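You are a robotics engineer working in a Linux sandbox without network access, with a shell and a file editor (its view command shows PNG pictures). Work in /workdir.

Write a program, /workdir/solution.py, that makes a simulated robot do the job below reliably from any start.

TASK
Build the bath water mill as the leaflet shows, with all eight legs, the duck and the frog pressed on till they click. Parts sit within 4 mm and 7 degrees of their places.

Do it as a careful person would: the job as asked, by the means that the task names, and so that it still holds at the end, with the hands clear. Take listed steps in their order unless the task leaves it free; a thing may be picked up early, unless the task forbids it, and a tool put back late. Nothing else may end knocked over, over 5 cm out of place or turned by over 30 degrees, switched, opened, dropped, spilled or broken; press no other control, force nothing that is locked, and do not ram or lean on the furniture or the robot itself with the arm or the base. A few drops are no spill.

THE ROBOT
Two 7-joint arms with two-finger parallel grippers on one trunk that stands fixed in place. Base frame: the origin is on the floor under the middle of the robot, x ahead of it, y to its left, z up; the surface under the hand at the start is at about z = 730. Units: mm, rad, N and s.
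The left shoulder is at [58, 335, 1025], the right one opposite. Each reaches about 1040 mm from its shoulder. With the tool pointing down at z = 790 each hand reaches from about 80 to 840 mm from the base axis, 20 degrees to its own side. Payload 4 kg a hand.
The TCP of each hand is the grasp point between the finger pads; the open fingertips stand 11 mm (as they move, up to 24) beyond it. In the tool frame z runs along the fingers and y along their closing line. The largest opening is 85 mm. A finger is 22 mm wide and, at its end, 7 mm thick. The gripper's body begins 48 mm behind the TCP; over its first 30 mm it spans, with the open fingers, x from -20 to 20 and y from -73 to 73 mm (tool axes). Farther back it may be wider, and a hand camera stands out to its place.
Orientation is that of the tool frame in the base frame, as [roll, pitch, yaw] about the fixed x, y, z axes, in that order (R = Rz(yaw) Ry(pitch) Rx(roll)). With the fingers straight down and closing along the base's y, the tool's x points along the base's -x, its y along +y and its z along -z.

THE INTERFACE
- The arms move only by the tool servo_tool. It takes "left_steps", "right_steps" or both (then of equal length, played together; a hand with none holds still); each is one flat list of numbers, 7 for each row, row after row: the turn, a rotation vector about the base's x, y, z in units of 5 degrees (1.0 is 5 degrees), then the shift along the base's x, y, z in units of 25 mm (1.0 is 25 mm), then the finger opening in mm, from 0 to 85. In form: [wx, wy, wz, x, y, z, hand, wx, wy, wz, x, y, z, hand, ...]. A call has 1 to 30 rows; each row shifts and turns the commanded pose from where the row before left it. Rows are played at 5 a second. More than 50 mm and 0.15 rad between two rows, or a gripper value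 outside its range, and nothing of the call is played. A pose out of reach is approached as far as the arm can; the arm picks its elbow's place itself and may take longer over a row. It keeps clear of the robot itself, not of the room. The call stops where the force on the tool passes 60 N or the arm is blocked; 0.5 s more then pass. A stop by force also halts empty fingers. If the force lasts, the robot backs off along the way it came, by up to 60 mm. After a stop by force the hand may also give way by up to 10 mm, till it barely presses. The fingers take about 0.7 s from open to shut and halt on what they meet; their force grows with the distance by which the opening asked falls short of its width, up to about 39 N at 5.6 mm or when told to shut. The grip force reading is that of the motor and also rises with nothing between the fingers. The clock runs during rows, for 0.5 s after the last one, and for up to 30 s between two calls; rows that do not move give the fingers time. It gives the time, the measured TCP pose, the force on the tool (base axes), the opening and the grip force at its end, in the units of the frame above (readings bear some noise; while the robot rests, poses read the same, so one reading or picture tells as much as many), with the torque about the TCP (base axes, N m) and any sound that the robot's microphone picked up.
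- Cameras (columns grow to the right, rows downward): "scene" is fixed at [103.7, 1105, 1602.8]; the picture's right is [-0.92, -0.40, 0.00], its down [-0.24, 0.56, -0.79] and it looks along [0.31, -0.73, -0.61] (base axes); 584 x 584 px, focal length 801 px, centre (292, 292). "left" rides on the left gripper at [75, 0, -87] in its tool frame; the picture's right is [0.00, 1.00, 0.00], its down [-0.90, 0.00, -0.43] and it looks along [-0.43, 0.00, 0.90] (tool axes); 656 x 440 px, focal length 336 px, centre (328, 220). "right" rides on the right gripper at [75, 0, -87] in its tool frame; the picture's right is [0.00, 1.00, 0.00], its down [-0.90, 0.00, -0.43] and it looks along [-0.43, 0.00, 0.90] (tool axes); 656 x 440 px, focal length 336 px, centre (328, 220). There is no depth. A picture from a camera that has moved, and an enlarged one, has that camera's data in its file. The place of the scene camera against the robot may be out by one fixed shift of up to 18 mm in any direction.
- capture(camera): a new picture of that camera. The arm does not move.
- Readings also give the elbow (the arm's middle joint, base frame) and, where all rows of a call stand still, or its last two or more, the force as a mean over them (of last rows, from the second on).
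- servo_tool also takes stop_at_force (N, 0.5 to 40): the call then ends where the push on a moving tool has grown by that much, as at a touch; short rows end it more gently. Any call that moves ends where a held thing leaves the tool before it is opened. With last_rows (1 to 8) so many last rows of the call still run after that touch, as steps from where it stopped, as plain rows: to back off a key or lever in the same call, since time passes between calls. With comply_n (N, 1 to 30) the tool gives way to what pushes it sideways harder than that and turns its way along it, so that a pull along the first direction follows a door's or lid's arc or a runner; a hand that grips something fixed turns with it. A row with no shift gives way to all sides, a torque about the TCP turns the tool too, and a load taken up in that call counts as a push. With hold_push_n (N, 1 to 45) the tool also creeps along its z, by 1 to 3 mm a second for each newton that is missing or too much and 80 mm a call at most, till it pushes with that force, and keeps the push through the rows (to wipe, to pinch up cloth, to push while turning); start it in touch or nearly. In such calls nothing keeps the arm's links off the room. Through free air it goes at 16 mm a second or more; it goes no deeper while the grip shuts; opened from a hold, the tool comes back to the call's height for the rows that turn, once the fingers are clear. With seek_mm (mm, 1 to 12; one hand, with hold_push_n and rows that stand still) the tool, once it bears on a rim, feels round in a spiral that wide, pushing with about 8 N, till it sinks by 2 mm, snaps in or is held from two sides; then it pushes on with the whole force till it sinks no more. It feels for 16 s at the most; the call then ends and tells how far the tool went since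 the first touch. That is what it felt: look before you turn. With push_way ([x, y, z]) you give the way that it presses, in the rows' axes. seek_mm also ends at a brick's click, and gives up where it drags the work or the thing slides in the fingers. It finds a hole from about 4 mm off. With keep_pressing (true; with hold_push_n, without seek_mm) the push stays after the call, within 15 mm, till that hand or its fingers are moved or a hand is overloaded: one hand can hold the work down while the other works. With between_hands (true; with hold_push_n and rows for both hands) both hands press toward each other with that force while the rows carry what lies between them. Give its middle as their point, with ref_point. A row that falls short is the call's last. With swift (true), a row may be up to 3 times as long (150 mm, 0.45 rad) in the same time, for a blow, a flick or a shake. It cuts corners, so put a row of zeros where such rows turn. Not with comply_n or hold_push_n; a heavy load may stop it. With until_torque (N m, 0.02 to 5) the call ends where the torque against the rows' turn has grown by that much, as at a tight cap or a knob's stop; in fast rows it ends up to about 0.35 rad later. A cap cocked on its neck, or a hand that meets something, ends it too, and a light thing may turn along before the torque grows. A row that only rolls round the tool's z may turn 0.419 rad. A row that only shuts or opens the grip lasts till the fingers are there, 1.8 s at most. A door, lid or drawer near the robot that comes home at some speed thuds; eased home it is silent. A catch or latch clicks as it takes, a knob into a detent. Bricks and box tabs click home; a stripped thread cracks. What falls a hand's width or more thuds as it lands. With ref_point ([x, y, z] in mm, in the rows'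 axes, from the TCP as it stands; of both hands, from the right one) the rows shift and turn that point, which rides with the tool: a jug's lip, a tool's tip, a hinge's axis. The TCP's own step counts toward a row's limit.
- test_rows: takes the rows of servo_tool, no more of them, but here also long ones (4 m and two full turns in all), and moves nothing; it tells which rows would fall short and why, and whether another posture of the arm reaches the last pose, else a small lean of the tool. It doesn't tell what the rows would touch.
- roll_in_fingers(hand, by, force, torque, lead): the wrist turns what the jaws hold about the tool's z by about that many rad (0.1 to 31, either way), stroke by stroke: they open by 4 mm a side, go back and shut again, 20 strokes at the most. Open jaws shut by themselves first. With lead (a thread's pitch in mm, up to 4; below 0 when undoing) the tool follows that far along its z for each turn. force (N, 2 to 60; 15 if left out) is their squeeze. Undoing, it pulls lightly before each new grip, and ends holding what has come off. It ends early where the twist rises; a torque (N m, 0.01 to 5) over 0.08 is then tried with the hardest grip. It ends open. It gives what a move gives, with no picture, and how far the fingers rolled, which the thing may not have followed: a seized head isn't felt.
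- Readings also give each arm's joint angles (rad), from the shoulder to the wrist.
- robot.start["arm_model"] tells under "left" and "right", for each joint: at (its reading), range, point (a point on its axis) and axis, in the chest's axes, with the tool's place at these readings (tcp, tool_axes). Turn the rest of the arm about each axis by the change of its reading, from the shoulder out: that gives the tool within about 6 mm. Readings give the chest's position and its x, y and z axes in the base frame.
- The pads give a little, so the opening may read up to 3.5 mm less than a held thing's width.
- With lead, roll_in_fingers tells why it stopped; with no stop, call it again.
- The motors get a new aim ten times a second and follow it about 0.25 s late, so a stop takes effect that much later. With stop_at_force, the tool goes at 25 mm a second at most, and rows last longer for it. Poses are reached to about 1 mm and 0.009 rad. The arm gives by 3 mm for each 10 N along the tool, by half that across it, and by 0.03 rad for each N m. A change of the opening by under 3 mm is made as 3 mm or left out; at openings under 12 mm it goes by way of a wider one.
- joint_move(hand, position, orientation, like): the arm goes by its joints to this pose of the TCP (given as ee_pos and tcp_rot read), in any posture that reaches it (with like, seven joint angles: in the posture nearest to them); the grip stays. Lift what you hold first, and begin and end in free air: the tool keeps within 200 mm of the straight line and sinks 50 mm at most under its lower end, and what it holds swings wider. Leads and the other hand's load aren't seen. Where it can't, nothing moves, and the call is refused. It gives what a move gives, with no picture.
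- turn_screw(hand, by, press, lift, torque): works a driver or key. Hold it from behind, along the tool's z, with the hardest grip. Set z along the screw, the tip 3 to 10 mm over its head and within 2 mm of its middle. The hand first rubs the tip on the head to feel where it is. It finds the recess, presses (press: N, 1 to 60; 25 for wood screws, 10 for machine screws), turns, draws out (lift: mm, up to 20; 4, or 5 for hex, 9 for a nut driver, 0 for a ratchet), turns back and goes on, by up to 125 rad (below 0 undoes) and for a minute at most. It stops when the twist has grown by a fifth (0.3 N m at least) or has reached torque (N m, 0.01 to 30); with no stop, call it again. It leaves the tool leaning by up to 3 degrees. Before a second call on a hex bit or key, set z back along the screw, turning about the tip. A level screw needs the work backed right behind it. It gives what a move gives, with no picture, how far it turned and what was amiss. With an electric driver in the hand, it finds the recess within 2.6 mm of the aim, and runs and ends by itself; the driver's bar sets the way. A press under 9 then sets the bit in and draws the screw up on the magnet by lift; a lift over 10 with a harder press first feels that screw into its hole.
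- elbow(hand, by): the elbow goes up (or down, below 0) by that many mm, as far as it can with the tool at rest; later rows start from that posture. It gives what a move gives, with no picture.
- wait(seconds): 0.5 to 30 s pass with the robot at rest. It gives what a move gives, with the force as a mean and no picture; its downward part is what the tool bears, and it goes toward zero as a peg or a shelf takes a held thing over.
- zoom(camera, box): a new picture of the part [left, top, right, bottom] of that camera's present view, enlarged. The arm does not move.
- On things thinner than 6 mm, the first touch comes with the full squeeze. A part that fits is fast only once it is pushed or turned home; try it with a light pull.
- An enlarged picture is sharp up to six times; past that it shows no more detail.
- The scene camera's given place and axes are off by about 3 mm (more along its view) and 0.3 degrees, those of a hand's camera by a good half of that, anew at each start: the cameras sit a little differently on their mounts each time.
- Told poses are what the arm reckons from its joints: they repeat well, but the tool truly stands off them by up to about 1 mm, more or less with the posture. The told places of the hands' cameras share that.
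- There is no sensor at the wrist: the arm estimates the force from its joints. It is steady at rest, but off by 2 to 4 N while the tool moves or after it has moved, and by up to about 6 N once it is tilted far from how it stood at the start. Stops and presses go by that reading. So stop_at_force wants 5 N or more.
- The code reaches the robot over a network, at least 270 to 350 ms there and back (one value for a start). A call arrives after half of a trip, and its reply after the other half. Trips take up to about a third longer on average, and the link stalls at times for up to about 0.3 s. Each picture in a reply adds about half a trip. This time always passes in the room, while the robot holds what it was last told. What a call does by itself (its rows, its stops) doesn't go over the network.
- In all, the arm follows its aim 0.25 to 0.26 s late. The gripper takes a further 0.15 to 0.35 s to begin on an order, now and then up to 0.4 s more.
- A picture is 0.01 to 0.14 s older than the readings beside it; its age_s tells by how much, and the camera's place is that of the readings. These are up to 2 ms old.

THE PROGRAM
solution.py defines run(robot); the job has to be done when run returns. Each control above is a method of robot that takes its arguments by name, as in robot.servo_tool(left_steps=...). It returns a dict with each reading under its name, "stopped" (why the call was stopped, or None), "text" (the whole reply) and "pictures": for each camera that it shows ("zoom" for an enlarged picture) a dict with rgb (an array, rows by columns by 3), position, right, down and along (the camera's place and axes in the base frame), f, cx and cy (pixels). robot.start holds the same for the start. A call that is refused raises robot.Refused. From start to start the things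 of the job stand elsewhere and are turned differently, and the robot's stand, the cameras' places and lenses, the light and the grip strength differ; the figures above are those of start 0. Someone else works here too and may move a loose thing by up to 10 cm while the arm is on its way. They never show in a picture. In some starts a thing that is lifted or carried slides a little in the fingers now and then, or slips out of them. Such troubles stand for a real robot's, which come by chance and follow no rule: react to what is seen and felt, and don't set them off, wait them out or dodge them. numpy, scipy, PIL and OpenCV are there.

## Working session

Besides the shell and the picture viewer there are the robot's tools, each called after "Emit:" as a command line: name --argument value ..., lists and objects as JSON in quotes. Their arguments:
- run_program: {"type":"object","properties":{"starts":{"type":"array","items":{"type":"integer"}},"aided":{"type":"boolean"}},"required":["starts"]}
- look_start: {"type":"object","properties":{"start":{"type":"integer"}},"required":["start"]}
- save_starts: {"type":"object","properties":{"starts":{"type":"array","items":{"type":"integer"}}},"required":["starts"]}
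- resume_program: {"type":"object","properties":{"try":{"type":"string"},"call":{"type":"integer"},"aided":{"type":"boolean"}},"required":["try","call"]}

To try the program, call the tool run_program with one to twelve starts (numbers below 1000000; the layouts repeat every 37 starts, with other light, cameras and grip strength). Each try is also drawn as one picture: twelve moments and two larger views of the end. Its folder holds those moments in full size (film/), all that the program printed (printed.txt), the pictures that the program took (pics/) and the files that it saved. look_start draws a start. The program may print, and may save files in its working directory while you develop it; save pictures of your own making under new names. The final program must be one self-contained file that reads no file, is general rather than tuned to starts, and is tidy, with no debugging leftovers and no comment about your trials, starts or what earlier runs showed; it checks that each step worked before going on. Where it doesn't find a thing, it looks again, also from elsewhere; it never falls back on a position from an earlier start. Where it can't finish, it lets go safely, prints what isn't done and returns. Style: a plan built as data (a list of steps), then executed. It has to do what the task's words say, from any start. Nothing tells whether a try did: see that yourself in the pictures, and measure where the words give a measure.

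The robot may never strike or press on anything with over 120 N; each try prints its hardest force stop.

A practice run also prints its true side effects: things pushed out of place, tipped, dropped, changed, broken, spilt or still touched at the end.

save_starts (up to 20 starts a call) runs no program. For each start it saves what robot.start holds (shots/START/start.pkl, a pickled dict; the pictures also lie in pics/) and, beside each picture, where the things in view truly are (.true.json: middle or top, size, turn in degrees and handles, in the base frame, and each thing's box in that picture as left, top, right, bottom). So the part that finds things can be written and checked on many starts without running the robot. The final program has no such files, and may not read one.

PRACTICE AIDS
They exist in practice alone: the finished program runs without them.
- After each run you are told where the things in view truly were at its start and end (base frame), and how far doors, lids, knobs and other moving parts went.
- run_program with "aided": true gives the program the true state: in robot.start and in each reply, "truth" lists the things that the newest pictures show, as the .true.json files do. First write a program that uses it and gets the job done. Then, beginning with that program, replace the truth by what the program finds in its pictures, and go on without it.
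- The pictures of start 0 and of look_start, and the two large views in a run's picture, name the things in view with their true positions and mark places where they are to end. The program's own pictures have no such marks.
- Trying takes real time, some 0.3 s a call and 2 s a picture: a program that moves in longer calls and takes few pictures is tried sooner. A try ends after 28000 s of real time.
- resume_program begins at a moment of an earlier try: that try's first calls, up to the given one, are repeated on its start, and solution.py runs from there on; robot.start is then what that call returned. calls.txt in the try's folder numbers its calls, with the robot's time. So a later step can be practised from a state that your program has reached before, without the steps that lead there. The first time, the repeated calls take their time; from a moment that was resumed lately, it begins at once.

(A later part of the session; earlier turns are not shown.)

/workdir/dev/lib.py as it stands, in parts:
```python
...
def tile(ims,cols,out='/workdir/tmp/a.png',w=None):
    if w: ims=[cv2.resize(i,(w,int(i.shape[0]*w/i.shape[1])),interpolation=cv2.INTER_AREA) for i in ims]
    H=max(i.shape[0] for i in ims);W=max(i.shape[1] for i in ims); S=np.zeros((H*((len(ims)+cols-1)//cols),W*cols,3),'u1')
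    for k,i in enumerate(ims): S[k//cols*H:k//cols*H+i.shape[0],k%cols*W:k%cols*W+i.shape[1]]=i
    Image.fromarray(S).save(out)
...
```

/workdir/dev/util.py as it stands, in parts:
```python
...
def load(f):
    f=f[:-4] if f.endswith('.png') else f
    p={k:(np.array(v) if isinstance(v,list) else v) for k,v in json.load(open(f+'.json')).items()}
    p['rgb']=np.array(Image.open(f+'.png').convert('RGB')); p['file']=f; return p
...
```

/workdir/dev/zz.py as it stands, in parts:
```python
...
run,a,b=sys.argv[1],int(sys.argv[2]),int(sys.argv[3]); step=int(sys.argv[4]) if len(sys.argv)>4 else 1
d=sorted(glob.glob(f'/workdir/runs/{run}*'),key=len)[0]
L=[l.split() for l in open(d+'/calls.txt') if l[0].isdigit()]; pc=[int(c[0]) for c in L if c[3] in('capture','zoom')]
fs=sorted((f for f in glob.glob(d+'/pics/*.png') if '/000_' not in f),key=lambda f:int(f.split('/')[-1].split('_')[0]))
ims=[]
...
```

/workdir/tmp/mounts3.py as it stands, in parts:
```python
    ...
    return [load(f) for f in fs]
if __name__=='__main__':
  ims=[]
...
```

Emit:
run_program --starts '[408,411,427,430,431,433,434,436,439,441,442,443]' --aided false

```text
start 408: the program ran to its end; ended at 1746 s after 971 calls; force stops 0; side effects: none; picture: runs/045_start408/film.png
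truly, at the start (base frame, mm): water mill base middle [550.0, -61.0, 744.0], turned 172.0 degrees; yellow notched beam middle [603.0, 259.0, 755.0], turned -94.0 degrees; yellow notched beam middle [668.0, 255.0, 755.0], turned -94.0 degrees; orange paddle wheel middle [600.0, -227.0, 774.0], turned -90.0 degrees; pink paddle wheel middle [600.0, -334.0, 774.0], turned -90.0 degrees; white mill deck middle [705.0, -310.0, 764.0], turned -90.0 degrees; blue mill hopper middle [425.0, -255.0, 756.0], turned 14.0 degrees; blue mill hopper middle [507.0, -311.0, 764.0], turned -5.0 degrees; red mill leg middle [457.0, 327.0, 748.0], turned -95.0 degrees; green mill leg middle [573.0, 311.0, 748.0], turned -5.0 degrees; red mill leg middle [515.0, 285.0, 748.0], turned -30.0 degrees; green mill leg middle [431.0, 292.0, 744.0], turned -70.0 degrees; red mill leg middle [492.0, 378.0, 748.0], turned 41.0 degrees; green mill leg middle [565.0, 418.0, 740.0], turned 166.0 degrees; red mill leg middle [457.0, 152.0, 748.0], turned -69.0 degrees; green mill leg middle [628.0, 116.0, 745.0], turned -28.0 degrees
truly, at the end (base frame, mm): water mill base middle [550.0, -61.0, 744.0], turned 173.0 degrees; yellow notched beam middle [543.0, -117.0, 813.0], turned -7.0 degrees; yellow notched beam middle [552.0, -45.0, 813.0], turned -7.0 degrees; orange paddle wheel middle [590.0, -86.0, 812.0], turned 173.0 degrees; pink paddle wheel middle [506.0, -75.0, 812.0], turned 173.0 degrees; white mill deck middle [548.0, -81.0, 888.0], turned -7.0 degrees; blue mill hopper middle [606.0, -89.0, 887.0], turned -168.0 degrees; blue mill hopper middle [491.0, -73.0, 887.0], turned 74.0 degrees; red mill leg middle [449.0, -105.0, 777.0], turned -75.0 degrees; green mill leg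 middle [458.0, -33.0, 851.0], turned 50.0 degrees; red mill leg middle [458.0, -33.0, 777.0], turned 65.0 degrees; green mill leg middle [638.0, -129.0, 851.0], turned 28.0 degrees; red mill leg middle [637.0, -129.0, 777.0], turned -177.0 degrees; green mill leg middle [449.0, -105.0, 851.0], turned 170.0 degrees; red mill leg middle [647.0, -58.0, 777.0], turned 147.0 degrees; green mill leg middle [646.0, -58.0, 851.0], turned 137.0 degrees
Step 7: the hopper has moved.
Step 7: the hopper is not where it was.
Step 8: no free way for the right hand.
The mill is built.

start 411: the program ran to its end; ended at 1589 s after 867 calls; force stops 0; side effects: none; picture: runs/045_start411/film.png
truly, at the start (base frame, mm): water mill base middle [519.0, 27.0, 744.0], turned 175.0 degrees; yellow notched beam middle [560.0, 320.0, 755.0], turned -90.0 degrees; yellow notched beam middle [625.0, 320.0, 755.0], turned -90.0 degrees; orange paddle wheel middle [585.0, -190.0, 774.0], turned -94.0 degrees; pink paddle wheel middle [577.0, -297.0, 774.0], turned -94.0 degrees; white mill deck middle [684.0, -280.0, 764.0], turned -94.0 degrees; blue mill hopper middle [427.0, -171.0, 764.0], turned 107.0 degrees; blue mill hopper middle [482.0, -274.0, 764.0], turned 82.0 degrees; red mill leg middle [554.0, 469.0, 741.0], turned 76.0 degrees; green mill leg middle [468.0, 270.0, 748.0], turned -75.0 degrees; red mill leg middle [447.0, 316.0, 748.0], turned 170.0 degrees; green mill leg middle [472.0, 367.0, 748.0], turned -167.0 degrees; red mill leg middle [516.0, 460.0, 746.0], turned 25.0 degrees; green mill leg middle [427.0, 432.0, 748.0], turned 154.0 degrees; red mill leg middle [366.0, 356.0, 740.0], turned 59.0 degrees; green mill leg middle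 [377.0, 432.0, 740.0], turned -72.0 degrees
truly, at the end (base frame, mm): water mill base middle [519.0, 27.0, 744.0], turned 175.0 degrees; yellow notched beam middle [520.0, 43.0, 813.0], turned -5.0 degrees; yellow notched beam middle [514.0, -29.0, 813.0], turned 174.0 degrees; orange paddle wheel middle [560.0, 4.0, 812.0], turned -5.0 degrees; pink paddle wheel middle [474.0, 12.0, 812.0], turned -6.0 degrees; white mill deck middle [517.0, 7.0, 888.0], turned 174.0 degrees; blue mill hopper middle [575.0, 1.0, 887.0], turned -29.0 degrees; blue mill hopper middle [460.0, 14.0, 887.0], turned 68.0 degrees; red mill leg middle [419.0, -20.0, 777.0], turned -138.0 degrees; green mill leg middle [615.0, 34.0, 851.0], turned -81.0 degrees; red mill leg middle [608.0, -38.0, 777.0], turned -102.0 degrees; green mill leg middle [608.0, -38.0, 851.0], turned -128.0 degrees; red mill leg middle [426.0, 52.0, 777.0], turned 22.0 degrees; green mill leg middle [426.0, 52.0, 851.0], turned 62.0 degrees; red mill leg middle [615.0, 34.0, 777.0], turned 83.0 degrees; green mill leg middle [419.0, -20.0, 851.0], turned -176.0 degrees
The mill is built.

start 427: the program ran to its end; ended at 2302 s after 1099 calls; force stops 0; side effects: none; picture: runs/045_start427/film.png
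truly, at the start (base frame, mm): water mill base middle [438.0, 35.0, 744.0], turned 95.0 degrees; yellow notched beam middle [510.0, 320.0, 755.0], turned -90.0 degrees; yellow notched beam middle [575.0, 320.0, 755.0], turned -90.0 degrees; orange paddle wheel middle [517.0, -180.0, 774.0], turned -87.0 degrees; pink paddle wheel middle [523.0, -287.0, 774.0], turned -87.0 degrees; white mill deck middle [626.0, -257.0, 764.0], turned -87.0 degrees; blue mill hopper middle [420.0, -190.0, 764.0], turned -162.0 degrees; blue mill hopper middle [373.0, -298.0, 764.0], turned -97.0 degrees; red mill leg middle [364.0, 439.0, 748.0], turned -91.0 degrees; green mill leg middle [560.0, 468.0, 740.0], turned 158.0 degrees; red mill leg middle [385.0, 348.0, 768.0], turned -90.0 degrees; green mill leg middle [427.0, 366.0, 749.0], turned -40.0 degrees; red mill leg middle [339.0, 317.0, 746.0], turned 111.0 degrees; green mill leg middle [452.0, 442.0, 748.0], turned 67.0 degrees; red mill leg middle [319.0, 265.0, 740.0], turned 123.0 degrees; green mill leg middle [365.0, 219.0, 748.0], turned 60.0 degrees
truly, at the end (base frame, mm): water mill base middle [438.0, 35.0, 744.0], turned 95.0 degrees; yellow notched beam middle [382.0, 29.0, 813.0], turned 95.0 degrees; yellow notched beam middle [454.0, 36.0, 813.0], turned 95.0 degrees; orange paddle wheel middle [423.0, -9.0, 812.0], turned 95.0 degrees; pink paddle wheel middle [415.0, 76.0, 812.0], turned 95.0 degrees; white mill deck middle [419.0, 33.0, 888.0], turned 95.0 degrees; blue mill hopper middle [423.0, -25.0, 887.0], turned 177.0 degrees; blue mill hopper middle [414.0, 91.0, 887.0], turned 2.0 degrees; red mill leg middle [390.0, -65.0, 777.0], turned -117.0 degrees; green mill leg middle [462.0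, -58.0, 851.0], turned -22.0 degrees; red mill leg middle [462.0, -59.0, 777.0], turned 78.0 degrees; green mill leg middle [390.0, -65.0, 851.0], turned -86.0 degrees; red mill leg middle [446.0, 131.0, 777.0], turned -10.0 degrees; green mill leg middle [446.0, 131.0, 851.0], turned 65.0 degrees; red mill leg middle [374.0, 124.0, 777.0], turned -144.0 degrees; green mill leg middle [374.0, 124.0, 851.0], turned 73.0 degrees
Step 3: the fingers met something by the beam.
Step 3: the fingers met something by the beam.
Step 3: the beam is not where it was.
Step 3: the beam is not where it was.
The mill is built.

start 430: the program ran to its end; ended at 1443 s after 764 calls; force stops 0; side effects: none; picture: runs/045_start430/film.png
truly, at the start (base frame, mm): water mill base middle [460.0, -25.0, 744.0], turned -82.0 degrees; yellow notched beam middle [560.0, 270.0, 755.0], turned -90.0 degrees; yellow notched beam middle [625.0, 270.0, 755.0], turned -90.0 degrees; orange paddle wheel middle [553.0, -228.0, 774.0], turned -88.0 degrees; pink paddle wheel middle [556.0, -335.0, 774.0], turned -88.0 degrees; white mill deck middle [661.0, -307.0, 764.0], turned -88.0 degrees; blue mill hopper middle [430.0, -225.0, 766.0], turned -88.0 degrees; blue mill hopper middle [433.0, -315.0, 766.0], turned -88.0 degrees; red mill leg middle [510.0, 417.0, 740.0], turned 17.0 degrees; green mill leg middle [504.0, 264.0, 748.0], turned 101.0 degrees; red mill leg middle [401.0, 422.0, 741.0], turned 124.0 degrees; green mill leg middle [419.0, 218.0, 748.0], turned 81.0 degrees; red mill leg middle [516.0, 217.0, 749.0], turned 35.0 degrees; green mill leg middle [348.0, 262.0, 740.0], turned -131.0 degrees; red mill leg middle [340.0, 326.0, 740.0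], turned 37.0 degrees; green mill leg middle [523.0, 134.0, 746.0], turned -38.0 degrees
truly, at the end (base frame, mm): water mill base middle [460.0, -25.0, 744.0], turned -82.0 degrees; yellow notched beam middle [444.0, -27.0, 813.0], turned -82.0 degrees; yellow notched beam middle [516.0, -17.0, 813.0], turned -82.0 degrees; orange paddle wheel middle [475.0, 21.0, 812.0], turned -82.0 degrees; pink paddle wheel middle [486.0, -64.0, 812.0], turned 98.0 degrees; white mill deck middle [480.0, -22.0, 888.0], turned -82.0 degrees; blue mill hopper middle [489.0, -79.0, 887.0], turned 42.0 degrees; blue mill hopper middle [472.0, 37.0, 887.0], turned -105.0 degrees; red mill leg middle [431.0, 67.0, 777.0], turned 72.0 degrees; green mill leg middle [431.0, 68.0, 851.0], turned 158.0 degrees; red mill leg middle [502.0, 77.0, 777.0], turned -53.0 degrees; green mill leg middle [458.0, -121.0, 851.0], turned 169.0 degrees; red mill leg middle [458.0, -121.0, 777.0], turned -164.0 degrees; green mill leg middle [503.0, 78.0, 851.0], turned -28.0 degrees; red mill leg middle [529.0, -111.0, 777.0], turned 53.0 degrees; green mill leg middle [529.0, -111.0, 851.0], turned 145.0 degrees
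The mill is built.

start 431: the program ran to its end; ended at 1696 s after 949 calls; force stops 0; side effects: none; picture: runs/045_start431/film.png
truly, at the start (base frame, mm): water mill base middle [555.0, -81.0, 744.0], turned -4.0 degrees; yellow notched beam middle [560.0, 220.0, 755.0], turned -90.0 degrees; yellow notched beam middle [625.0, 220.0, 755.0], turned -90.0 degrees; orange paddle wheel middle [532.0, -285.0, 774.0], turned -81.0 degrees; pink paddle wheel middle [548.0, -391.0, 774.0], turned -81.0 degrees; white mill deck middle [648.0, -351.0, 764.0], turned -81.0 degrees; blue mill hopper middle [396.0, -240.0, 756.0], turned -73.0 degrees; blue mill hopper middle [468.0, -363.0, 755.0], turned 172.0 degrees; red mill leg middle [385.0, 314.0, 740.0], turned 174.0 degrees; green mill leg middle [621.0, 376.0, 740.0], turned 137.0 degrees; red mill leg middle [474.0, 367.0, 740.0], turned -1.0 degrees; green mill leg middle [490.0, 248.0, 768.0], turned -90.0 degrees; red mill leg middle [506.0, 210.0, 748.0], turned 14.0 degrees; green mill leg middle [379.0, 243.0, 740.0], turned -2.0 degrees; red mill leg middle [380.0, 34.0, 741.0], turned -145.0 degrees; green mill leg middle [461.0, 46.0, 741.0], turned 31.0 degrees
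truly, at the end (base frame, mm): water mill base middle [556.0, -81.0, 744.0], turned -4.0 degrees; yellow notched beam middle [555.0, -97.0, 813.0], turned -4.0 degrees; yellow notched beam middle [560.0, -24.0, 813.0], turned -4.0 degrees; orange paddle wheel middle [515.0, -57.0, 812.0], turned 176.0 degrees; pink paddle wheel middle [600.0, -64.0, 812.0], turned -4.0 degrees; white mill deck middle [558.0, -60.0, 888.0], turned -5.0 degrees; blue mill hopper middle [615.0, -65.0, 887.0], turned -31.0 degrees; blue mill hopper middle [501.0, -55.0, 887.0], turned -79.0 degrees; red mill leg middle [460.0, -89.0, 777.0], turned 103.0 degrees; green mill leg middle [465.0, -17.0, 851.0], turned 15.0 degrees; red mill leg middle [465.0, -18.0, 777.0], turned 59.0 degrees; green mill leg middle [655.0, -32.0, 851.0], turned 144.0 degrees; red mill leg middle [649.0, -104.0, 777.0], turned -162.0 degrees; green mill leg middle [650.0, -104.0, 851.0], turned 45.0 degrees; red mill leg middle [655.0, -32.0, 777.0], turned 30.0 degrees; green mill leg middle [460.0, -89.0, 851.0], turned -122.0 degrees
The mill is built.

start 433: the program ran to its end; ended at 3031 s after 1392 calls; force stops 0; side effects: none; picture: runs/045_start433/film.png
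truly, at the start (base frame, mm): water mill base middle [649.0, -66.0, 744.0], turned -160.0 degrees; yellow notched beam middle [629.0, 297.0, 755.0], turned 90.0 degrees; yellow notched beam middle [725.0, 220.0, 755.0], turned -90.0 degrees; orange paddle wheel middle [650.0, -277.0, 774.0], turned -90.0 degrees; pink paddle wheel middle [650.0, -384.0, 774.0], turned -90.0 degrees; white mill deck middle [816.0, -415.0, 760.0], turned -86.0 degrees; blue mill hopper middle [496.0, -289.0, 764.0], turned 33.0 degrees; blue mill hopper middle [555.0, -379.0, 764.0], turned -84.0 degrees; red mill leg middle [481.0, 265.0, 742.0], turned -63.0 degrees; green mill leg middle [535.0, 192.0, 768.0], turned 101.0 degrees; red mill leg middle [535.0, 366.0, 740.0], turned -25.0 degrees; green mill leg middle [579.0, 169.0, 748.0], turned -44.0 degrees; red mill leg middle [534.0, 326.0, 749.0], turned 70.0 degrees; green mill leg middle [616.0, 151.0, 748.0], turned -88.0 degrees; red mill leg middle [471.0, 77.0, 740.0], turned 77.0 degrees; green mill leg middle [619.0, 104.0, 748.0], turned 34.0 degrees
truly, at the end (base frame, mm): water mill base middle [790.0, -2.0, 744.0], turned 168.0 degrees; yellow notched beam middle [781.0, -50.0, 819.0], turned 166.0 degrees; yellow notched beam middle [795.0, 20.0, 819.0], turned -14.0 degrees; orange paddle wheel middle [830.0, -25.0, 819.0], turned 168.0 degrees; pink paddle wheel middle [747.0, -5.0, 822.0], turned 168.0 degrees; white mill deck middle [794.0, 0.0, 894.0], turned -13.0 degrees; blue mill hopper middle [850.0, -14.0, 891.0], turned -108.0 degrees; blue mill hopper middle [738.0, 15.0, 895.0], turned -179.0 degrees; red mill leg middle [872.0, -76.0, 777.0], turned -35.0 degrees; green mill leg middle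 [876.0, -63.0, 852.0], turned -6.0 degrees; red mill leg middle [700.0, 32.0, 777.0], turned 51.0 degrees; green mill leg middle [707.0, 52.0, 858.0], turned 53.0 degrees; red mill leg middle [686.0, -38.0, 777.0], turned 143.0 degrees; green mill leg middle [692.0, -19.0, 858.0], turned -78.0 degrees; red mill leg middle [886.0, -6.0, 777.0], turned 144.0 degrees; green mill leg middle [891.0, 7.0, 851.0], turned 99.0 degrees
Step 2: the red leg slipped out.
Step 5: the green leg is not held fit for its seat.
Step 8: the frog slipped out.
Step 8: the frog is not where it was.
Stopped: the frog would not go on.
Not done: step 8, the frog.
Not done: step 8, the duck.

start 434: the program ran to its end; ended at 1830 s after 973 calls; force stops 0; side effects: none; picture: runs/045_start434/film.png
truly, at the start (base frame, mm): water mill base middle [569.0, -12.0, 744.0], turned 85.0 degrees; yellow notched beam middle [565.0, 263.0, 755.0], turned -92.0 degrees; yellow notched beam middle [630.0, 261.0, 755.0], turned -92.0 degrees; orange paddle wheel middle [587.0, -229.0, 774.0], turned -92.0 degrees; pink paddle wheel middle [584.0, -336.0, 774.0], turned -92.0 degrees; white mill deck middle [690.0, -314.0, 764.0], turned -92.0 degrees; blue mill hopper middle [413.0, -178.0, 756.0], turned 107.0 degrees; blue mill hopper middle [462.0, -308.0, 766.0], turned -92.0 degrees; red mill leg middle [638.0, 446.0, 741.0], turned 34.0 degrees; green mill leg middle [384.0, 292.0, 742.0], turned -114.0 degrees; red mill leg middle [516.0, 263.0, 749.0], turned -74.0 degrees; green mill leg middle [462.0, 349.0, 749.0], turned 2.0 degrees; red mill leg middle [398.0, 439.0, 740.0], turned 82.0 degrees; green mill leg middle [447.0, 474.0, 741.0], turned -45.0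 degrees; red mill leg middle [387.0, 138.0, 740.0], turned -64.0 degrees; green mill leg middle [434.0, 119.0, 744.0], turned -143.0 degrees
truly, at the end (base frame, mm): water mill base middle [530.0, -5.0, 744.0], turned 78.0 degrees; yellow notched beam middle [476.0, 7.0, 813.0], turned 78.0 degrees; yellow notched beam middle [546.0, -9.0, 813.0], turned 78.0 degrees; orange paddle wheel middle [503.0, -44.0, 812.0], turned 77.0 degrees; pink paddle wheel middle [521.0, 41.0, 812.0], turned 78.0 degrees; white mill deck middle [512.0, -2.0, 888.0], turned -102.0 degrees; blue mill hopper middle [523.0, 56.0, 887.0], turned -41.0 degrees; blue mill hopper middle [499.0, -58.0, 887.0], turned 131.0 degrees; red mill leg middle [566.0, 84.0, 777.0], turned -80.0 degrees; green mill leg middle [566.0, 84.0, 851.0], turned 104.0 degrees; red mill leg middle [526.0, -102.0, 777.0], turned -172.0 degrees; green mill leg middle [496.0, 100.0, 851.0], turned 110.0 degrees; red mill leg middle [496.0, 99.0, 777.0], turned 84.0 degrees; green mill leg middle [526.0, -102.0, 851.0], turned -92.0 degrees; red mill leg middle [456.0, -86.0, 777.0], turned 104.0 degrees; green mill leg middle [456.0, -86.0, 851.0], turned 76.0 degrees
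Step 5: the green leg has moved.
The mill is built.

start 436: the program ran to its end; ended at 1583 s after 857 calls; force stops 0; side effects: none; picture: runs/045_start436/film.png
truly, at the start (base frame, mm): water mill base middle [536.0, 41.0, 744.0], turned 4.0 degrees; yellow notched beam middle [617.0, 349.0, 755.0], turned -80.0 degrees; yellow notched beam middle [681.0, 360.0, 755.0], turned -80.0 degrees; orange paddle wheel middle [596.0, -185.0, 774.0], turned -91.0 degrees; pink paddle wheel middle [593.0, -292.0, 774.0], turned -91.0 degrees; white mill deck middle [699.0, -271.0, 764.0], turned -91.0 degrees; blue mill hopper middle [441.0, -119.0, 756.0], turned 63.0 degrees; blue mill hopper middle [443.0, -280.0, 764.0], turned 62.0 degrees; red mill leg middle [541.0, 404.0, 748.0], turned -57.0 degrees; green mill leg middle [447.0, 461.0, 746.0], turned 148.0 degrees; red mill leg middle [467.0, 365.0, 748.0], turned 31.0 degrees; green mill leg middle [498.0, 424.0, 748.0], turned 0.0 degrees; red mill leg middle [499.0, 300.0, 768.0], turned -80.0 degrees; green mill leg middle [553.0, 309.0, 768.0], turned -80.0 degrees; red mill leg middle [448.0, 192.0, 740.0], turned -34.0 degrees; green mill leg middle [596.0, 140.0, 740.0], turned -117.0 degrees
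truly, at the end (base frame, mm): water mill base middle [536.0, 41.0, 744.0], turned 4.0 degrees; yellow notched beam middle [537.0, 25.0, 813.0], turned 4.0 degrees; yellow notched beam middle [532.0, 97.0, 813.0], turned -176.0 degrees; orange paddle wheel middle [491.0, 58.0, 812.0], turned -176.0 degrees; pink paddle wheel middle [577.0, 64.0, 812.0], turned -176.0 degrees; white mill deck middle [534.0, 60.0, 888.0], turned 4.0 degrees; blue mill hopper middle [593.0, 64.0, 887.0], turned 170.0 degrees; blue mill hopper middle [477.0, 55.0, 887.0], turned 14.0 degrees; red mill leg middle [437.0, 90.0, 777.0], turned 76.0 degrees; green mill leg middle [627.0, 104.0, 851.0], turned 96.0 degrees; red mill leg middle [443.0, 18.0, 777.0], turned 45.0 degrees; green mill leg middle [443.0, 18.0, 851.0], turned 81.0 degrees; red mill leg middle [632.0, 32.0, 777.0], turned -114.0 degrees; green mill leg middle [632.0, 32.0, 851.0], turned -163.0 degrees; red mill leg middle [627.0, 104.0, 777.0], turned 172.0 degrees; green mill leg middle [437.0, 90.0, 851.0], turned 146.0 degrees
The mill is built.

start 439: the program ran to its end; ended at 1743 s after 908 calls; force stops 0; side effects: none; picture: runs/045_start439/film.png
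truly, at the start (base frame, mm): water mill base middle [576.0, 182.0, 744.0], turned 172.0 degrees; yellow notched beam middle [570.0, 424.0, 755.0], turned -93.0 degrees; yellow notched beam middle [635.0, 420.0, 755.0], turned -93.0 degrees; orange paddle wheel middle [558.0, -83.0, 774.0], turned -83.0 degrees; pink paddle wheel middle [571.0, -189.0, 774.0], turned -83.0 degrees; white mill deck middle [672.0, -153.0, 764.0], turned -83.0 degrees; blue mill hopper middle [434.0, -55.0, 764.0], turned 68.0 degrees; blue mill hopper middle [457.0, -209.0, 764.0], turned 10.0 degrees; red mill leg middle [465.0, 556.0, 749.0], turned 85.0 degrees; green mill leg middle [436.0, 472.0, 748.0], turned 113.0 degrees; red mill leg middle [457.0, 385.0, 749.0], turned 163.0 degrees; green mill leg middle [484.0, 468.0, 748.0], turned 112.0 degrees; red mill leg middle [502.0, 362.0, 749.0], turned 37.0 degrees; green mill leg middle [581.0, 572.0, 744.0], turned 32.0 degrees; red mill leg middle [379.0, 529.0, 740.0], turned 123.0 degrees; green mill leg middle [451.0, 317.0, 749.0], turned 99.0 degrees
truly, at the end (base frame, mm): water mill base middle [576.0, 181.0, 744.0], turned 172.0 degrees; yellow notched beam middle [578.0, 197.0, 813.0], turned -8.0 degrees; yellow notched beam middle [569.0, 126.0, 813.0], turned -8.0 degrees; orange paddle wheel middle [616.0, 156.0, 812.0], turned 172.0 degrees; pink paddle wheel middle [531.0, 168.0, 812.0], turned -8.0 degrees; white mill deck middle [573.0, 161.0, 888.0], turned -8.0 degrees; blue mill hopper middle [631.0, 153.0, 887.0], turned 146.0 degrees; blue mill hopper middle [515.0, 169.0, 887.0], turned -92.0 degrees; red mill leg middle [672.0, 185.0, 777.0], turned 96.0 degrees; green mill leg middle [484.0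, 210.0, 851.0], turned -55.0 degrees; red mill leg middle [474.0, 138.0, 777.0], turned -140.0 degrees; green mill leg middle [474.0, 139.0, 851.0], turned -165.0 degrees; red mill leg middle [484.0, 210.0, 777.0], turned 73.0 degrees; green mill leg middle [672.0, 185.0, 851.0], turned -138.0 degrees; red mill leg middle [663.0, 113.0, 777.0], turned -82.0 degrees; green mill leg middle [663.0, 113.0, 851.0], turned -174.0 degrees
Step 2: the red leg has moved.
Step 2: the red leg is not where it was.
The mill is built.

start 441: the program ran to its end; ended at 1578 s after 874 calls; force stops 0; side effects: none; picture: runs/045_start441/film.png
truly, at the start (base frame, mm): water mill base middle [580.0, -21.0, 744.0], turned -164.0 degrees; yellow notched beam middle [601.0, 314.0, 755.0], turned -99.0 degrees; yellow notched beam middle [675.0, 270.0, 755.0], turned -90.0 degrees; orange paddle wheel middle [532.0, -208.0, 773.0], turned 89.0 degrees; pink paddle wheel middle [591.0, -324.0, 774.0], turned -94.0 degrees; white mill deck middle [697.0, -307.0, 764.0], turned -94.0 degrees; blue mill hopper middle [422.0, -179.0, 756.0], turned 109.0 degrees; blue mill hopper middle [507.0, -323.0, 755.0], turned 60.0 degrees; red mill leg middle [531.0, 341.0, 748.0], turned 24.0 degrees; green mill leg middle [449.0, 474.0, 741.0], turned 108.0 degrees; red mill leg middle [485.0, 298.0, 768.0], turned -90.0 degrees; green mill leg middle [540.0, 298.0, 768.0], turned -90.0 degrees; red mill leg middle [498.0, 441.0, 741.0], turned -70.0 degrees; green mill leg middle [435.0, 294.0, 740.0], turned -180.0 degrees; red mill leg middle [555.0, 164.0, 749.0], turned -48.0 degrees; green mill leg middle [418.0, 172.0, 740.0], turned 9.0 degrees
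truly, at the end (base frame, mm): water mill base middle [580.0, -21.0, 744.0], turned -163.0 degrees; yellow notched beam middle [575.0, -6.0, 813.0], turned -163.0 degrees; yellow notched beam middle [596.0, -75.0, 813.0], turned -164.0 degrees; orange paddle wheel middle [628.0, -28.0, 812.0], turned 17.0 degrees; pink paddle wheel middle [545.0, -53.0, 812.0], turned -163.0 degrees; white mill deck middle [586.0, -40.0, 888.0], turned -163.0 degrees; blue mill hopper middle [642.0, -22.0, 887.0], turned 86.0 degrees; blue mill hopper middle [531.0, -57.0, 887.0], turned -153.0 degrees; red mill leg middle [484.0, -33.0, 777.0], turned 90.0 degrees; green mill leg middle [505.0, -102.0, 851.0], turned 175.0 degrees; red mill leg middle [687.0, -48.0, 777.0], turned 40.0 degrees; green mill leg middle [687.0, -48.0, 851.0], turned -10.0 degrees; red mill leg middle [667.0, 21.0, 777.0], turned 171.0 degrees; green mill leg middle [484.0, -33.0, 851.0], turned 156.0 degrees; red mill leg middle [505.0, -102.0, 777.0], turned 90.0 degrees; green mill leg middle [666.0, 21.0, 851.0], turned 90.0 degrees
The mill is built.

start 442: the program ran to its end; ended at 1821 s after 934 calls; force stops 0; side effects: none; picture: runs/045_start442/film.png
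truly, at the start (base frame, mm): water mill base middle [509.0, 90.0, 744.0], turned -170.0 degrees; yellow notched beam middle [566.0, 369.0, 755.0], turned -90.0 degrees; yellow notched beam middle [516.0, 518.0, 747.0], turned 176.0 degrees; orange paddle wheel middle [556.0, -156.0, 774.0], turned -100.0 degrees; pink paddle wheel middle [538.0, -261.0, 774.0], turned -100.0 degrees; white mill deck middle [645.0, -255.0, 764.0], turned -100.0 degrees; blue mill hopper middle [386.0, -116.0, 756.0], turned 91.0 degrees; blue mill hopper middle [390.0, -225.0, 764.0], turned -85.0 degrees; red mill leg middle [417.0, 421.0, 748.0], turned 145.0 degrees; green mill leg middle [469.0, 368.0, 748.0], turned 39.0 degrees; red mill leg middle [607.0, 313.0, 749.0], turned -151.0 degrees; green mill leg middle [493.0, 371.0, 748.0], turned -142.0 degrees; red mill leg middle [622.0, 393.0, 749.0], turned -144.0 degrees; green mill leg middle [418.0, 463.0, 748.0], turned 143.0 degrees; red mill leg middle [564.0, 197.0, 740.0], turned 136.0 degrees; green mill leg middle [384.0, 272.0, 743.0], turned -132.0 degrees
truly, at the end (base frame, mm): water mill base middle [510.0, 90.0, 744.0], turned -170.0 degrees; yellow notched beam middle [519.0, 34.0, 813.0], turned 10.0 degrees; yellow notched beam middle [507.0, 106.0, 813.0], turned 10.0 degrees; orange paddle wheel middle [555.0, 78.0, 812.0], turned -170.0 degrees; pink paddle wheel middle [471.0, 62.0, 812.0], turned -170.0 degrees; white mill deck middle [513.0, 70.0, 888.0], turned -170.0 degrees; blue mill hopper middle [571.0, 81.0, 887.0], turned -73.0 degrees; blue mill hopper middle [455.0, 60.0, 887.0], turned -164.0 degrees; red mill leg middle [426.0, 18.0, 777.0], turned -35.0 degrees; green mill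 leg middle [414.0, 89.0, 851.0], turned -151.0 degrees; red mill leg middle [600.0, 122.0, 777.0], turned 92.0 degrees; green mill leg middle [426.0, 17.0, 851.0], turned 95.0 degrees; red mill leg middle [613.0, 52.0, 777.0], turned 68.0 degrees; green mill leg middle [613.0, 51.0, 851.0], turned -72.0 degrees; red mill leg middle [413.0, 89.0, 777.0], turned 121.0 degrees; green mill leg middle [600.0, 123.0, 851.0], turned 45.0 degrees
The mill is built.

start 443: the program ran to its end; ended at 1627 s after 877 calls; force stops 0; side effects: none; picture: runs/045_start443/film.png
truly, at the start (base frame, mm): water mill base middle [567.0, 54.0, 744.0], turned -171.0 degrees; yellow notched beam middle [568.0, 373.0, 755.0], turned -91.0 degrees; yellow notched beam middle [633.0, 372.0, 755.0], turned -91.0 degrees; orange paddle wheel middle [572.0, -143.0, 774.0], turned -89.0 degrees; pink paddle wheel middle [574.0, -250.0, 774.0], turned -89.0 degrees; white mill deck middle [678.0, -224.0, 764.0], turned -89.0 degrees; blue mill hopper middle [431.0, -99.0, 764.0], turned -101.0 degrees; blue mill hopper middle [418.0, -213.0, 764.0], turned 134.0 degrees; red mill leg middle [448.0, 515.0, 746.0], turned 23.0 degrees; green mill leg middle [526.0, 408.0, 748.0], turned 20.0 degrees; red mill leg middle [345.0, 460.0, 741.0], turned 169.0 degrees; green mill leg middle [480.0, 521.0, 744.0], turned 156.0 degrees; red mill leg middle [415.0, 383.0, 748.0], turned -32.0 degrees; green mill leg middle [476.0, 430.0, 749.0], turned 22.0 degrees; red mill leg middle [399.0, 227.0, 740.0], turned -20.0 degrees; green mill leg middle [518.0, 262.0, 749.0], turned -47.0 degrees
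truly, at the end (base frame, mm): water mill base middle [568.0, 54.0, 744.0], turned -171.0 degrees; yellow notched beam middle [565.0, 70.0, 813.0], turned 9.0 degrees; yellow notched beam middle [577.0, -2.0, 813.0], turned -171.0 degrees; orange paddle wheel middle [614.0, 39.0, 812.0], turned 9.0 degrees; pink paddle wheel middle [529.0, 27.0, 812.0], turned -171.0 degrees; white mill deck middle [571.0, 34.0, 888.0], turned 9.0 degrees; blue mill hopper middle [629.0, 42.0, 887.0], turned 82.0 degrees; blue mill hopper middle [514.0, 26.0, 887.0], turned 128.0 degrees; red mill leg middle [471.0, 55.0, 777.0], turned 160.0 degrees; green mill leg middle [483.0, -17.0, 851.0], turned 59.0 degrees; red mill leg middle [670.0, 13.0, 777.0], turned 118.0 degrees; green mill leg middle [671.0, 13.0, 851.0], turned 117.0 degrees; red mill leg middle [659.0, 84.0, 777.0], turned 152.0 degrees; green mill leg middle [472.0, 55.0, 851.0], turned 66.0 degrees; red mill leg middle [482.0, -16.0, 777.0], turned 51.0 degrees; green mill leg middle [659.0, 85.0, 851.0], turned 155.0 degrees
The mill is built.
```

View /workdir/runs/045_start433/film.png

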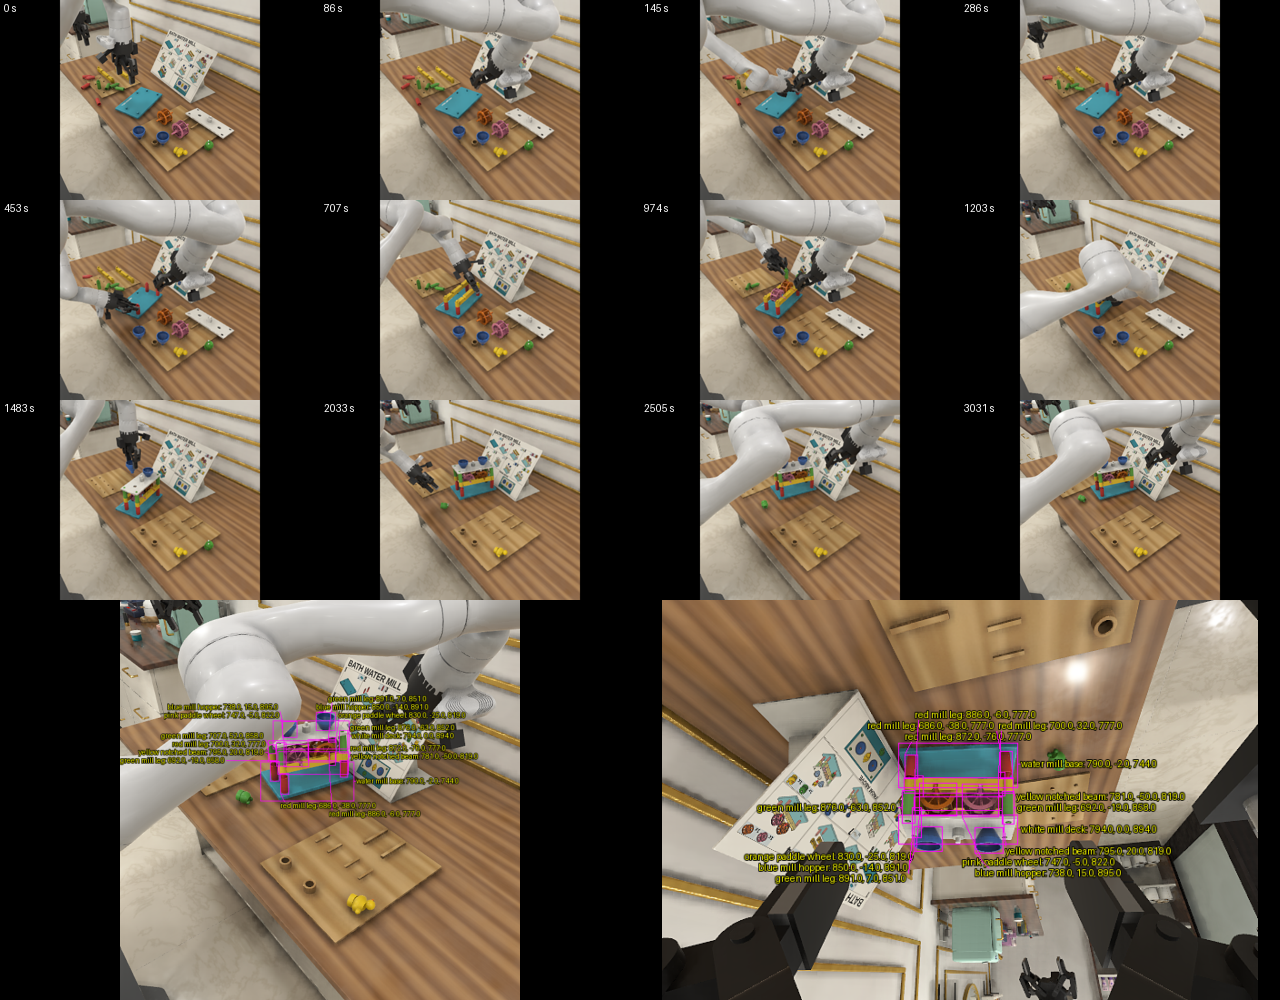

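```bash
cd /workdir/runs/045_start433 && ls | head; cat printed.txt; wc -l calls.txt; head -5 calls.txt; tail -3 calls.txt; ls pics | wc -l; ls film
```

```text
calls.txt
film
film.png
pics
printed.txt
solution.py
Step 2: the red leg slipped out.
Step 5: the green leg is not held fit for its seat.
Step 8: the frog slipped out.
Step 8: the frog is not where it was.
Stopped: the frog would not go on.
Not done: step 8, the frog.
Not done: step 8, the duck.
1391 calls.txt
1 2.0 s servo_tool
2 4.1 s servo_tool
3 5.8 s servo_tool
4 6.1 s capture
5 8.8 s servo_tool
1389 3027.5 s joint_move
1390 3030.2 s joint_move
1391 3031.2 s servo_tool
624
00_0s.png
01_86s.png
02_145s.png
03_286s.png
04_453s.png
05_707s.png
06_974s.png
07_1203s.png
08_1483s.png
09_2033s.png
10_2505s.png
11_3031s.png
```

```bash
cd /workdir/runs/045_start433 && awk '$2>1480 && $2<2100' calls.txt | awk '{printf "%s:%s:%s ", $1,int($2),substr($4,1,3)}'; echo; ls pics | grep png | sort -n | awk -F_ '{print}' | sed -n '150,260p' | tr '\n' ' '; cat pics/$(ls pics | grep json | sort -n | sed -n 200p)
```

```text
802:1483:joi 803:1486:ser 804:1487:cap 805:1487:zoo 806:1489:ser 807:1490:cap 808:1490:zoo 809:1495:ser 810:1496:ser 811:1498:ser 812:1499:ser 813:1501:ser 814:1503:ser 815:1504:ser 816:1504:cap 817:1505:zoo 818:1508:ser 819:1511:joi 820:1512:ser 821:1512:zoo 822:1516:joi 823:1517:ser 824:1517:zoo 825:1523:joi 826:1525:ser 827:1525:zoo 828:1527:ser 829:1528:ser 830:1530:ser 831:1532:ser 832:1535:ser 833:1536:ser 834:1538:ser 835:1539:ser 836:1540:cap 837:1542:ser 838:1546:joi 839:1556:ser 840:1556:cap 841:1559:ser 842:1563:ser 843:1564:ser 844:1566:ser 845:1567:ser 846:1569:ser 847:1571:ser 848:1572:ser 849:1574:ser 850:1577:joi 851:1580:joi 852:1581:ser 853:1584:joi 854:1585:ser 855:1586:zoo 856:1589:joi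 857:1590:ser 858:1590:zoo 859:1597:joi 860:1598:ser 861:1599:zoo 862:1601:ser 863:1602:ser 864:1603:ser 865:1606:ser 866:1608:ser 867:1610:ser 868:1611:ser 869:1613:ser 870:1613:cap 871:1615:ser 872:1624:joi 873:1625:ser 874:1628:joi 875:1629:ser 876:1631:ser 877:1632:ser 878:1639:joi 879:1646:joi 880:1647:ser 881:1648:ser 882:1649:cap 883:1651:ser 884:1651:cap 885:1654:ser 886:1654:cap 887:1658:ser 888:1658:cap 889:1660:ser 890:1661:cap 891:1664:ser 892:1664:cap 893:1672:joi 894:1679:joi 895:1680:ser 896:1687:joi 897:1694:joi 898:1695:ser 899:1696:ser 900:1696:cap 901:1699:ser 902:1699:cap 903:1701:ser 904:1701:cap 905:1704:ser 906:1705:cap 907:1707:ser 908:1707:cap 909:1710:ser 910:1710:cap 911:1718:joi 912:1725:joi 913:1726:ser 914:1738:joi 915:1739:ser 916:1742:joi 917:1744:ser 918:1744:zoo 919:1746:ser 920:1749:joi 921:1751:ser 922:1751:zoo 923:1762:ser 924:1763:ser 925:1765:ser 926:1776:joi 927:1780:ser 928:1783:ser 929:1787:ser 930:1788:ser 931:1789:ser 932:1791:ser 933:1793:ser 934:1796:ser 935:1798:joi 936:1800:ser 937:1800:zoo 938:1803:joi 939:1805:joi 940:1807:ser 941:1807:zoo 942:1819:ser 943:1820:ser 944:1822:ser 945:1825:joi 946:1829:ser 947:1832:ser 948:1835:ser 949:1837:ser 950:1838:ser 951:1840:ser 952:1842:ser 953:1846:ser 954:1858:joi 955:1859:ser 956:1862:joi 957:1863:ser 958:1864:zoo 959:1866:ser 960:1868:joi 961:1869:ser 962:1870:zoo 963:1881:ser 964:1883:ser 965:1886:joi 966:1889:ser 967:1892:ser 968:1896:ser 969:1897:ser 970:1898:ser 971:1900:ser 972:1902:ser 973:1905:ser 974:1906:joi 975:1907:ser 976:1908:zoo 977:1911:joi 978:1912:ser 979:1912:zoo 980:1924:ser 981:1927:joi 982:1930:joi 983:1931:ser 984:1933:ser 985:1934:ser 986:1937:joi 987:1942:ser 988:1944:ser 989:1948:ser 990:1949:ser 991:1951:ser 992:1954:ser 993:1955:ser 994:1959:ser 995:1963:joi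 996:1964:ser 997:1967:joi 998:1968:ser 999:1969:zoo 1000:1970:ser 1001:1973:joi 1002:1974:ser 1003:1974:zoo 1004:1986:ser 1005:1989:joi 1006:1992:joi 1007:1993:ser 1008:1995:ser 1009:1996:ser 1010:2000:joi 1011:2003:ser 1012:2006:ser 1013:2009:ser 1014:2011:ser 1015:2012:ser 1016:2014:ser 1017:2015:ser 1018:2019:ser 1019:2022:joi 1020:2024:joi 1021:2025:ser 1022:2028:joi 1023:2029:ser 1024:2029:zoo 1025:2032:joi 1026:2033:ser 1027:2034:zoo 1028:2046:ser 1029:2047:ser 1030:2048:ser 1031:2054:joi 1032:2058:ser 1033:2060:ser 1034:2064:ser 1035:2065:ser 1036:2066:ser 1037:2068:ser 1038:2070:ser 1039:2073:joi 1040:2074:ser 1041:2075:zoo 1042:2076:ser 1043:2080:joi 1044:2081:ser 1045:2082:zoo 1046:2084:ser 1047:2092:joi 1048:2093:ser 
541_zoom.png 548_zoom.png 551_zoom.png 554_zoom.png 563_left.png 569_left.png 570_zoom.png 573_left.png 574_zoom.png 576_left.png 581_left.png 592_zoom.png 595_zoom.png 600_zoom.png 609_left.png 614_left.png 615_zoom.png 617_left.png 618_zoom.png 620_left.png 621_zoom.png 636_left.png 637_zoom.png 640_zoom.png 644_zoom.png 647_zoom.png 656_left.png 659_left.png 674_zoom.png 677_zoom.png 680_zoom.png 689_right.png 694_right.png 695_zoom.png 698_right.png 699_zoom.png 701_right.png 702_zoom.png 704_right.png 705_zoom.png 717_right.png 718_zoom.png 723_zoom.png 726_zoom.png 729_zoom.png 739_left.png 743_left.png 744_zoom.png 746_left.png 747_zoom.png 758_left.png 759_zoom.png 764_zoom.png 767_zoom.png 771_right.png 780_right.png 784_right.png 785_zoom.png 787_right.png 788_zoom.png 790_right.png 791_zoom.png 799_right.png 800_zoom.png 803_zoom.png 806_zoom.png 809_zoom.png 819_right.png 823_right.png 824_zoom.png 826_right.png 827_zoom.png 829_right.png 830_zoom.png 838_right.png 839_zoom.png 843_zoom.png 846_zoom.png 849_zoom.png 858_right.png 863_right.png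 864_zoom.png 866_right.png 867_zoom.png 875_right.png 876_zoom.png 880_zoom.png 883_zoom.png 886_zoom.png 895_right.png 899_right.png 915_zoom.png 918_zoom.png 921_zoom.png 930_left.png 943_left.png 945_left.png 947_left.png 949_left.png 951_left.png 953_left.png 961_right.png 963_right.png 965_right.png 967_right.png 969_right.png 971_right.png 980_zoom.png 984_zoom.png 999_zoom.png 1003_zoom.png {"position": [586.3, 39.1, 878.7], "right": [0.9706, -0.2409, -0.0018], "down": [0.0067, 0.0198, 0.9998], "along": [-0.2407, -0.9704, 0.0208], "f": 335.7, "cx": 328.0, "cy": 220.0, "age_s": 0.038}
```

```bash
cd /workdir/dev && cat > pv.py <<'E'
# pv.py RUN FROM TO [cols width]: the pictures of calls FROM..TO of a run (any build)
from lib import *
def files(run):
    d=sorted(glob.glob(f'/workdir/runs/{run}*'),key=len)[0]
    calls=[l.split() for l in open(d+'/calls.txt') if l[0].isdigit()]
    pc=[int(c[0]) for c in calls if c[3] in('capture','zoom')]
    fs=sorted((f for f in glob.glob(d+'/pics/*.png') if not f.split('/')[-1].startswith('000_')),key=lambda f:int(f.split('/')[-1].split('_')[0]))
    assert len(pc)==len(fs),(len(pc),len(fs))
    return dict(zip(pc,fs))
if __name__=='__main__':
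    F=files(sys.argv[1]); a,b=int(sys.argv[2]),int(sys.argv[3]); ims=[]
    for c,f in F.items():
        if a<=c<=b:
            p=load(f); im=p['rgb'].copy(); cv2.putText(im,f"{c} {f.split('/')[-1][:-4]}",(5,30),0,1,(255,0,255),2); ims.append(im)
            print(c,np.round(p['position']),np.round(p['along'],2))
    tile(ims,int(sys.argv[4]) if len(sys.argv)>4 else 3,w=int(sys.argv[5]) if len(sys.argv)>5 else 500)
E
python pv.py 045_start433 816 886
```

```text
816 [ 681. -108. 1059.] [-0.42  0.02 -0.91]
817 [ 604.  484. 1134.] [ 0.08 -0.86 -0.5 ]
821 [ 784. -464.  947.] [-0.38 -0.22 -0.9 ]
824 [ 701. -645.  923.] [-0.    0.61 -0.79]
827 [ 712. -585.  901.] [-0.06  0.41 -0.91]
836 [ 711. -584.  914.] [-0.06  0.4  -0.91]
840 [535.  59. 906.] [-0.11  0.01 -0.99]
855 [568. 174. 920.] [-0.31 -0.53 -0.79]
858 [549. -22. 944.] [-0.22  0.38 -0.9 ]
861 [401.  -4. 844.] [ 0.7   0.43 -0.57]
870 [403.  -4. 860.] [ 0.68  0.43 -0.59]
882 [ 275.  390. 1083.] [ 0.43  0.   -0.9 ]
884 [ 275.   90. 1082.] [ 0.43 -0.   -0.9 ]
886 [ 425.   90. 1083.] [ 0.43 -0.   -0.9 ]
```

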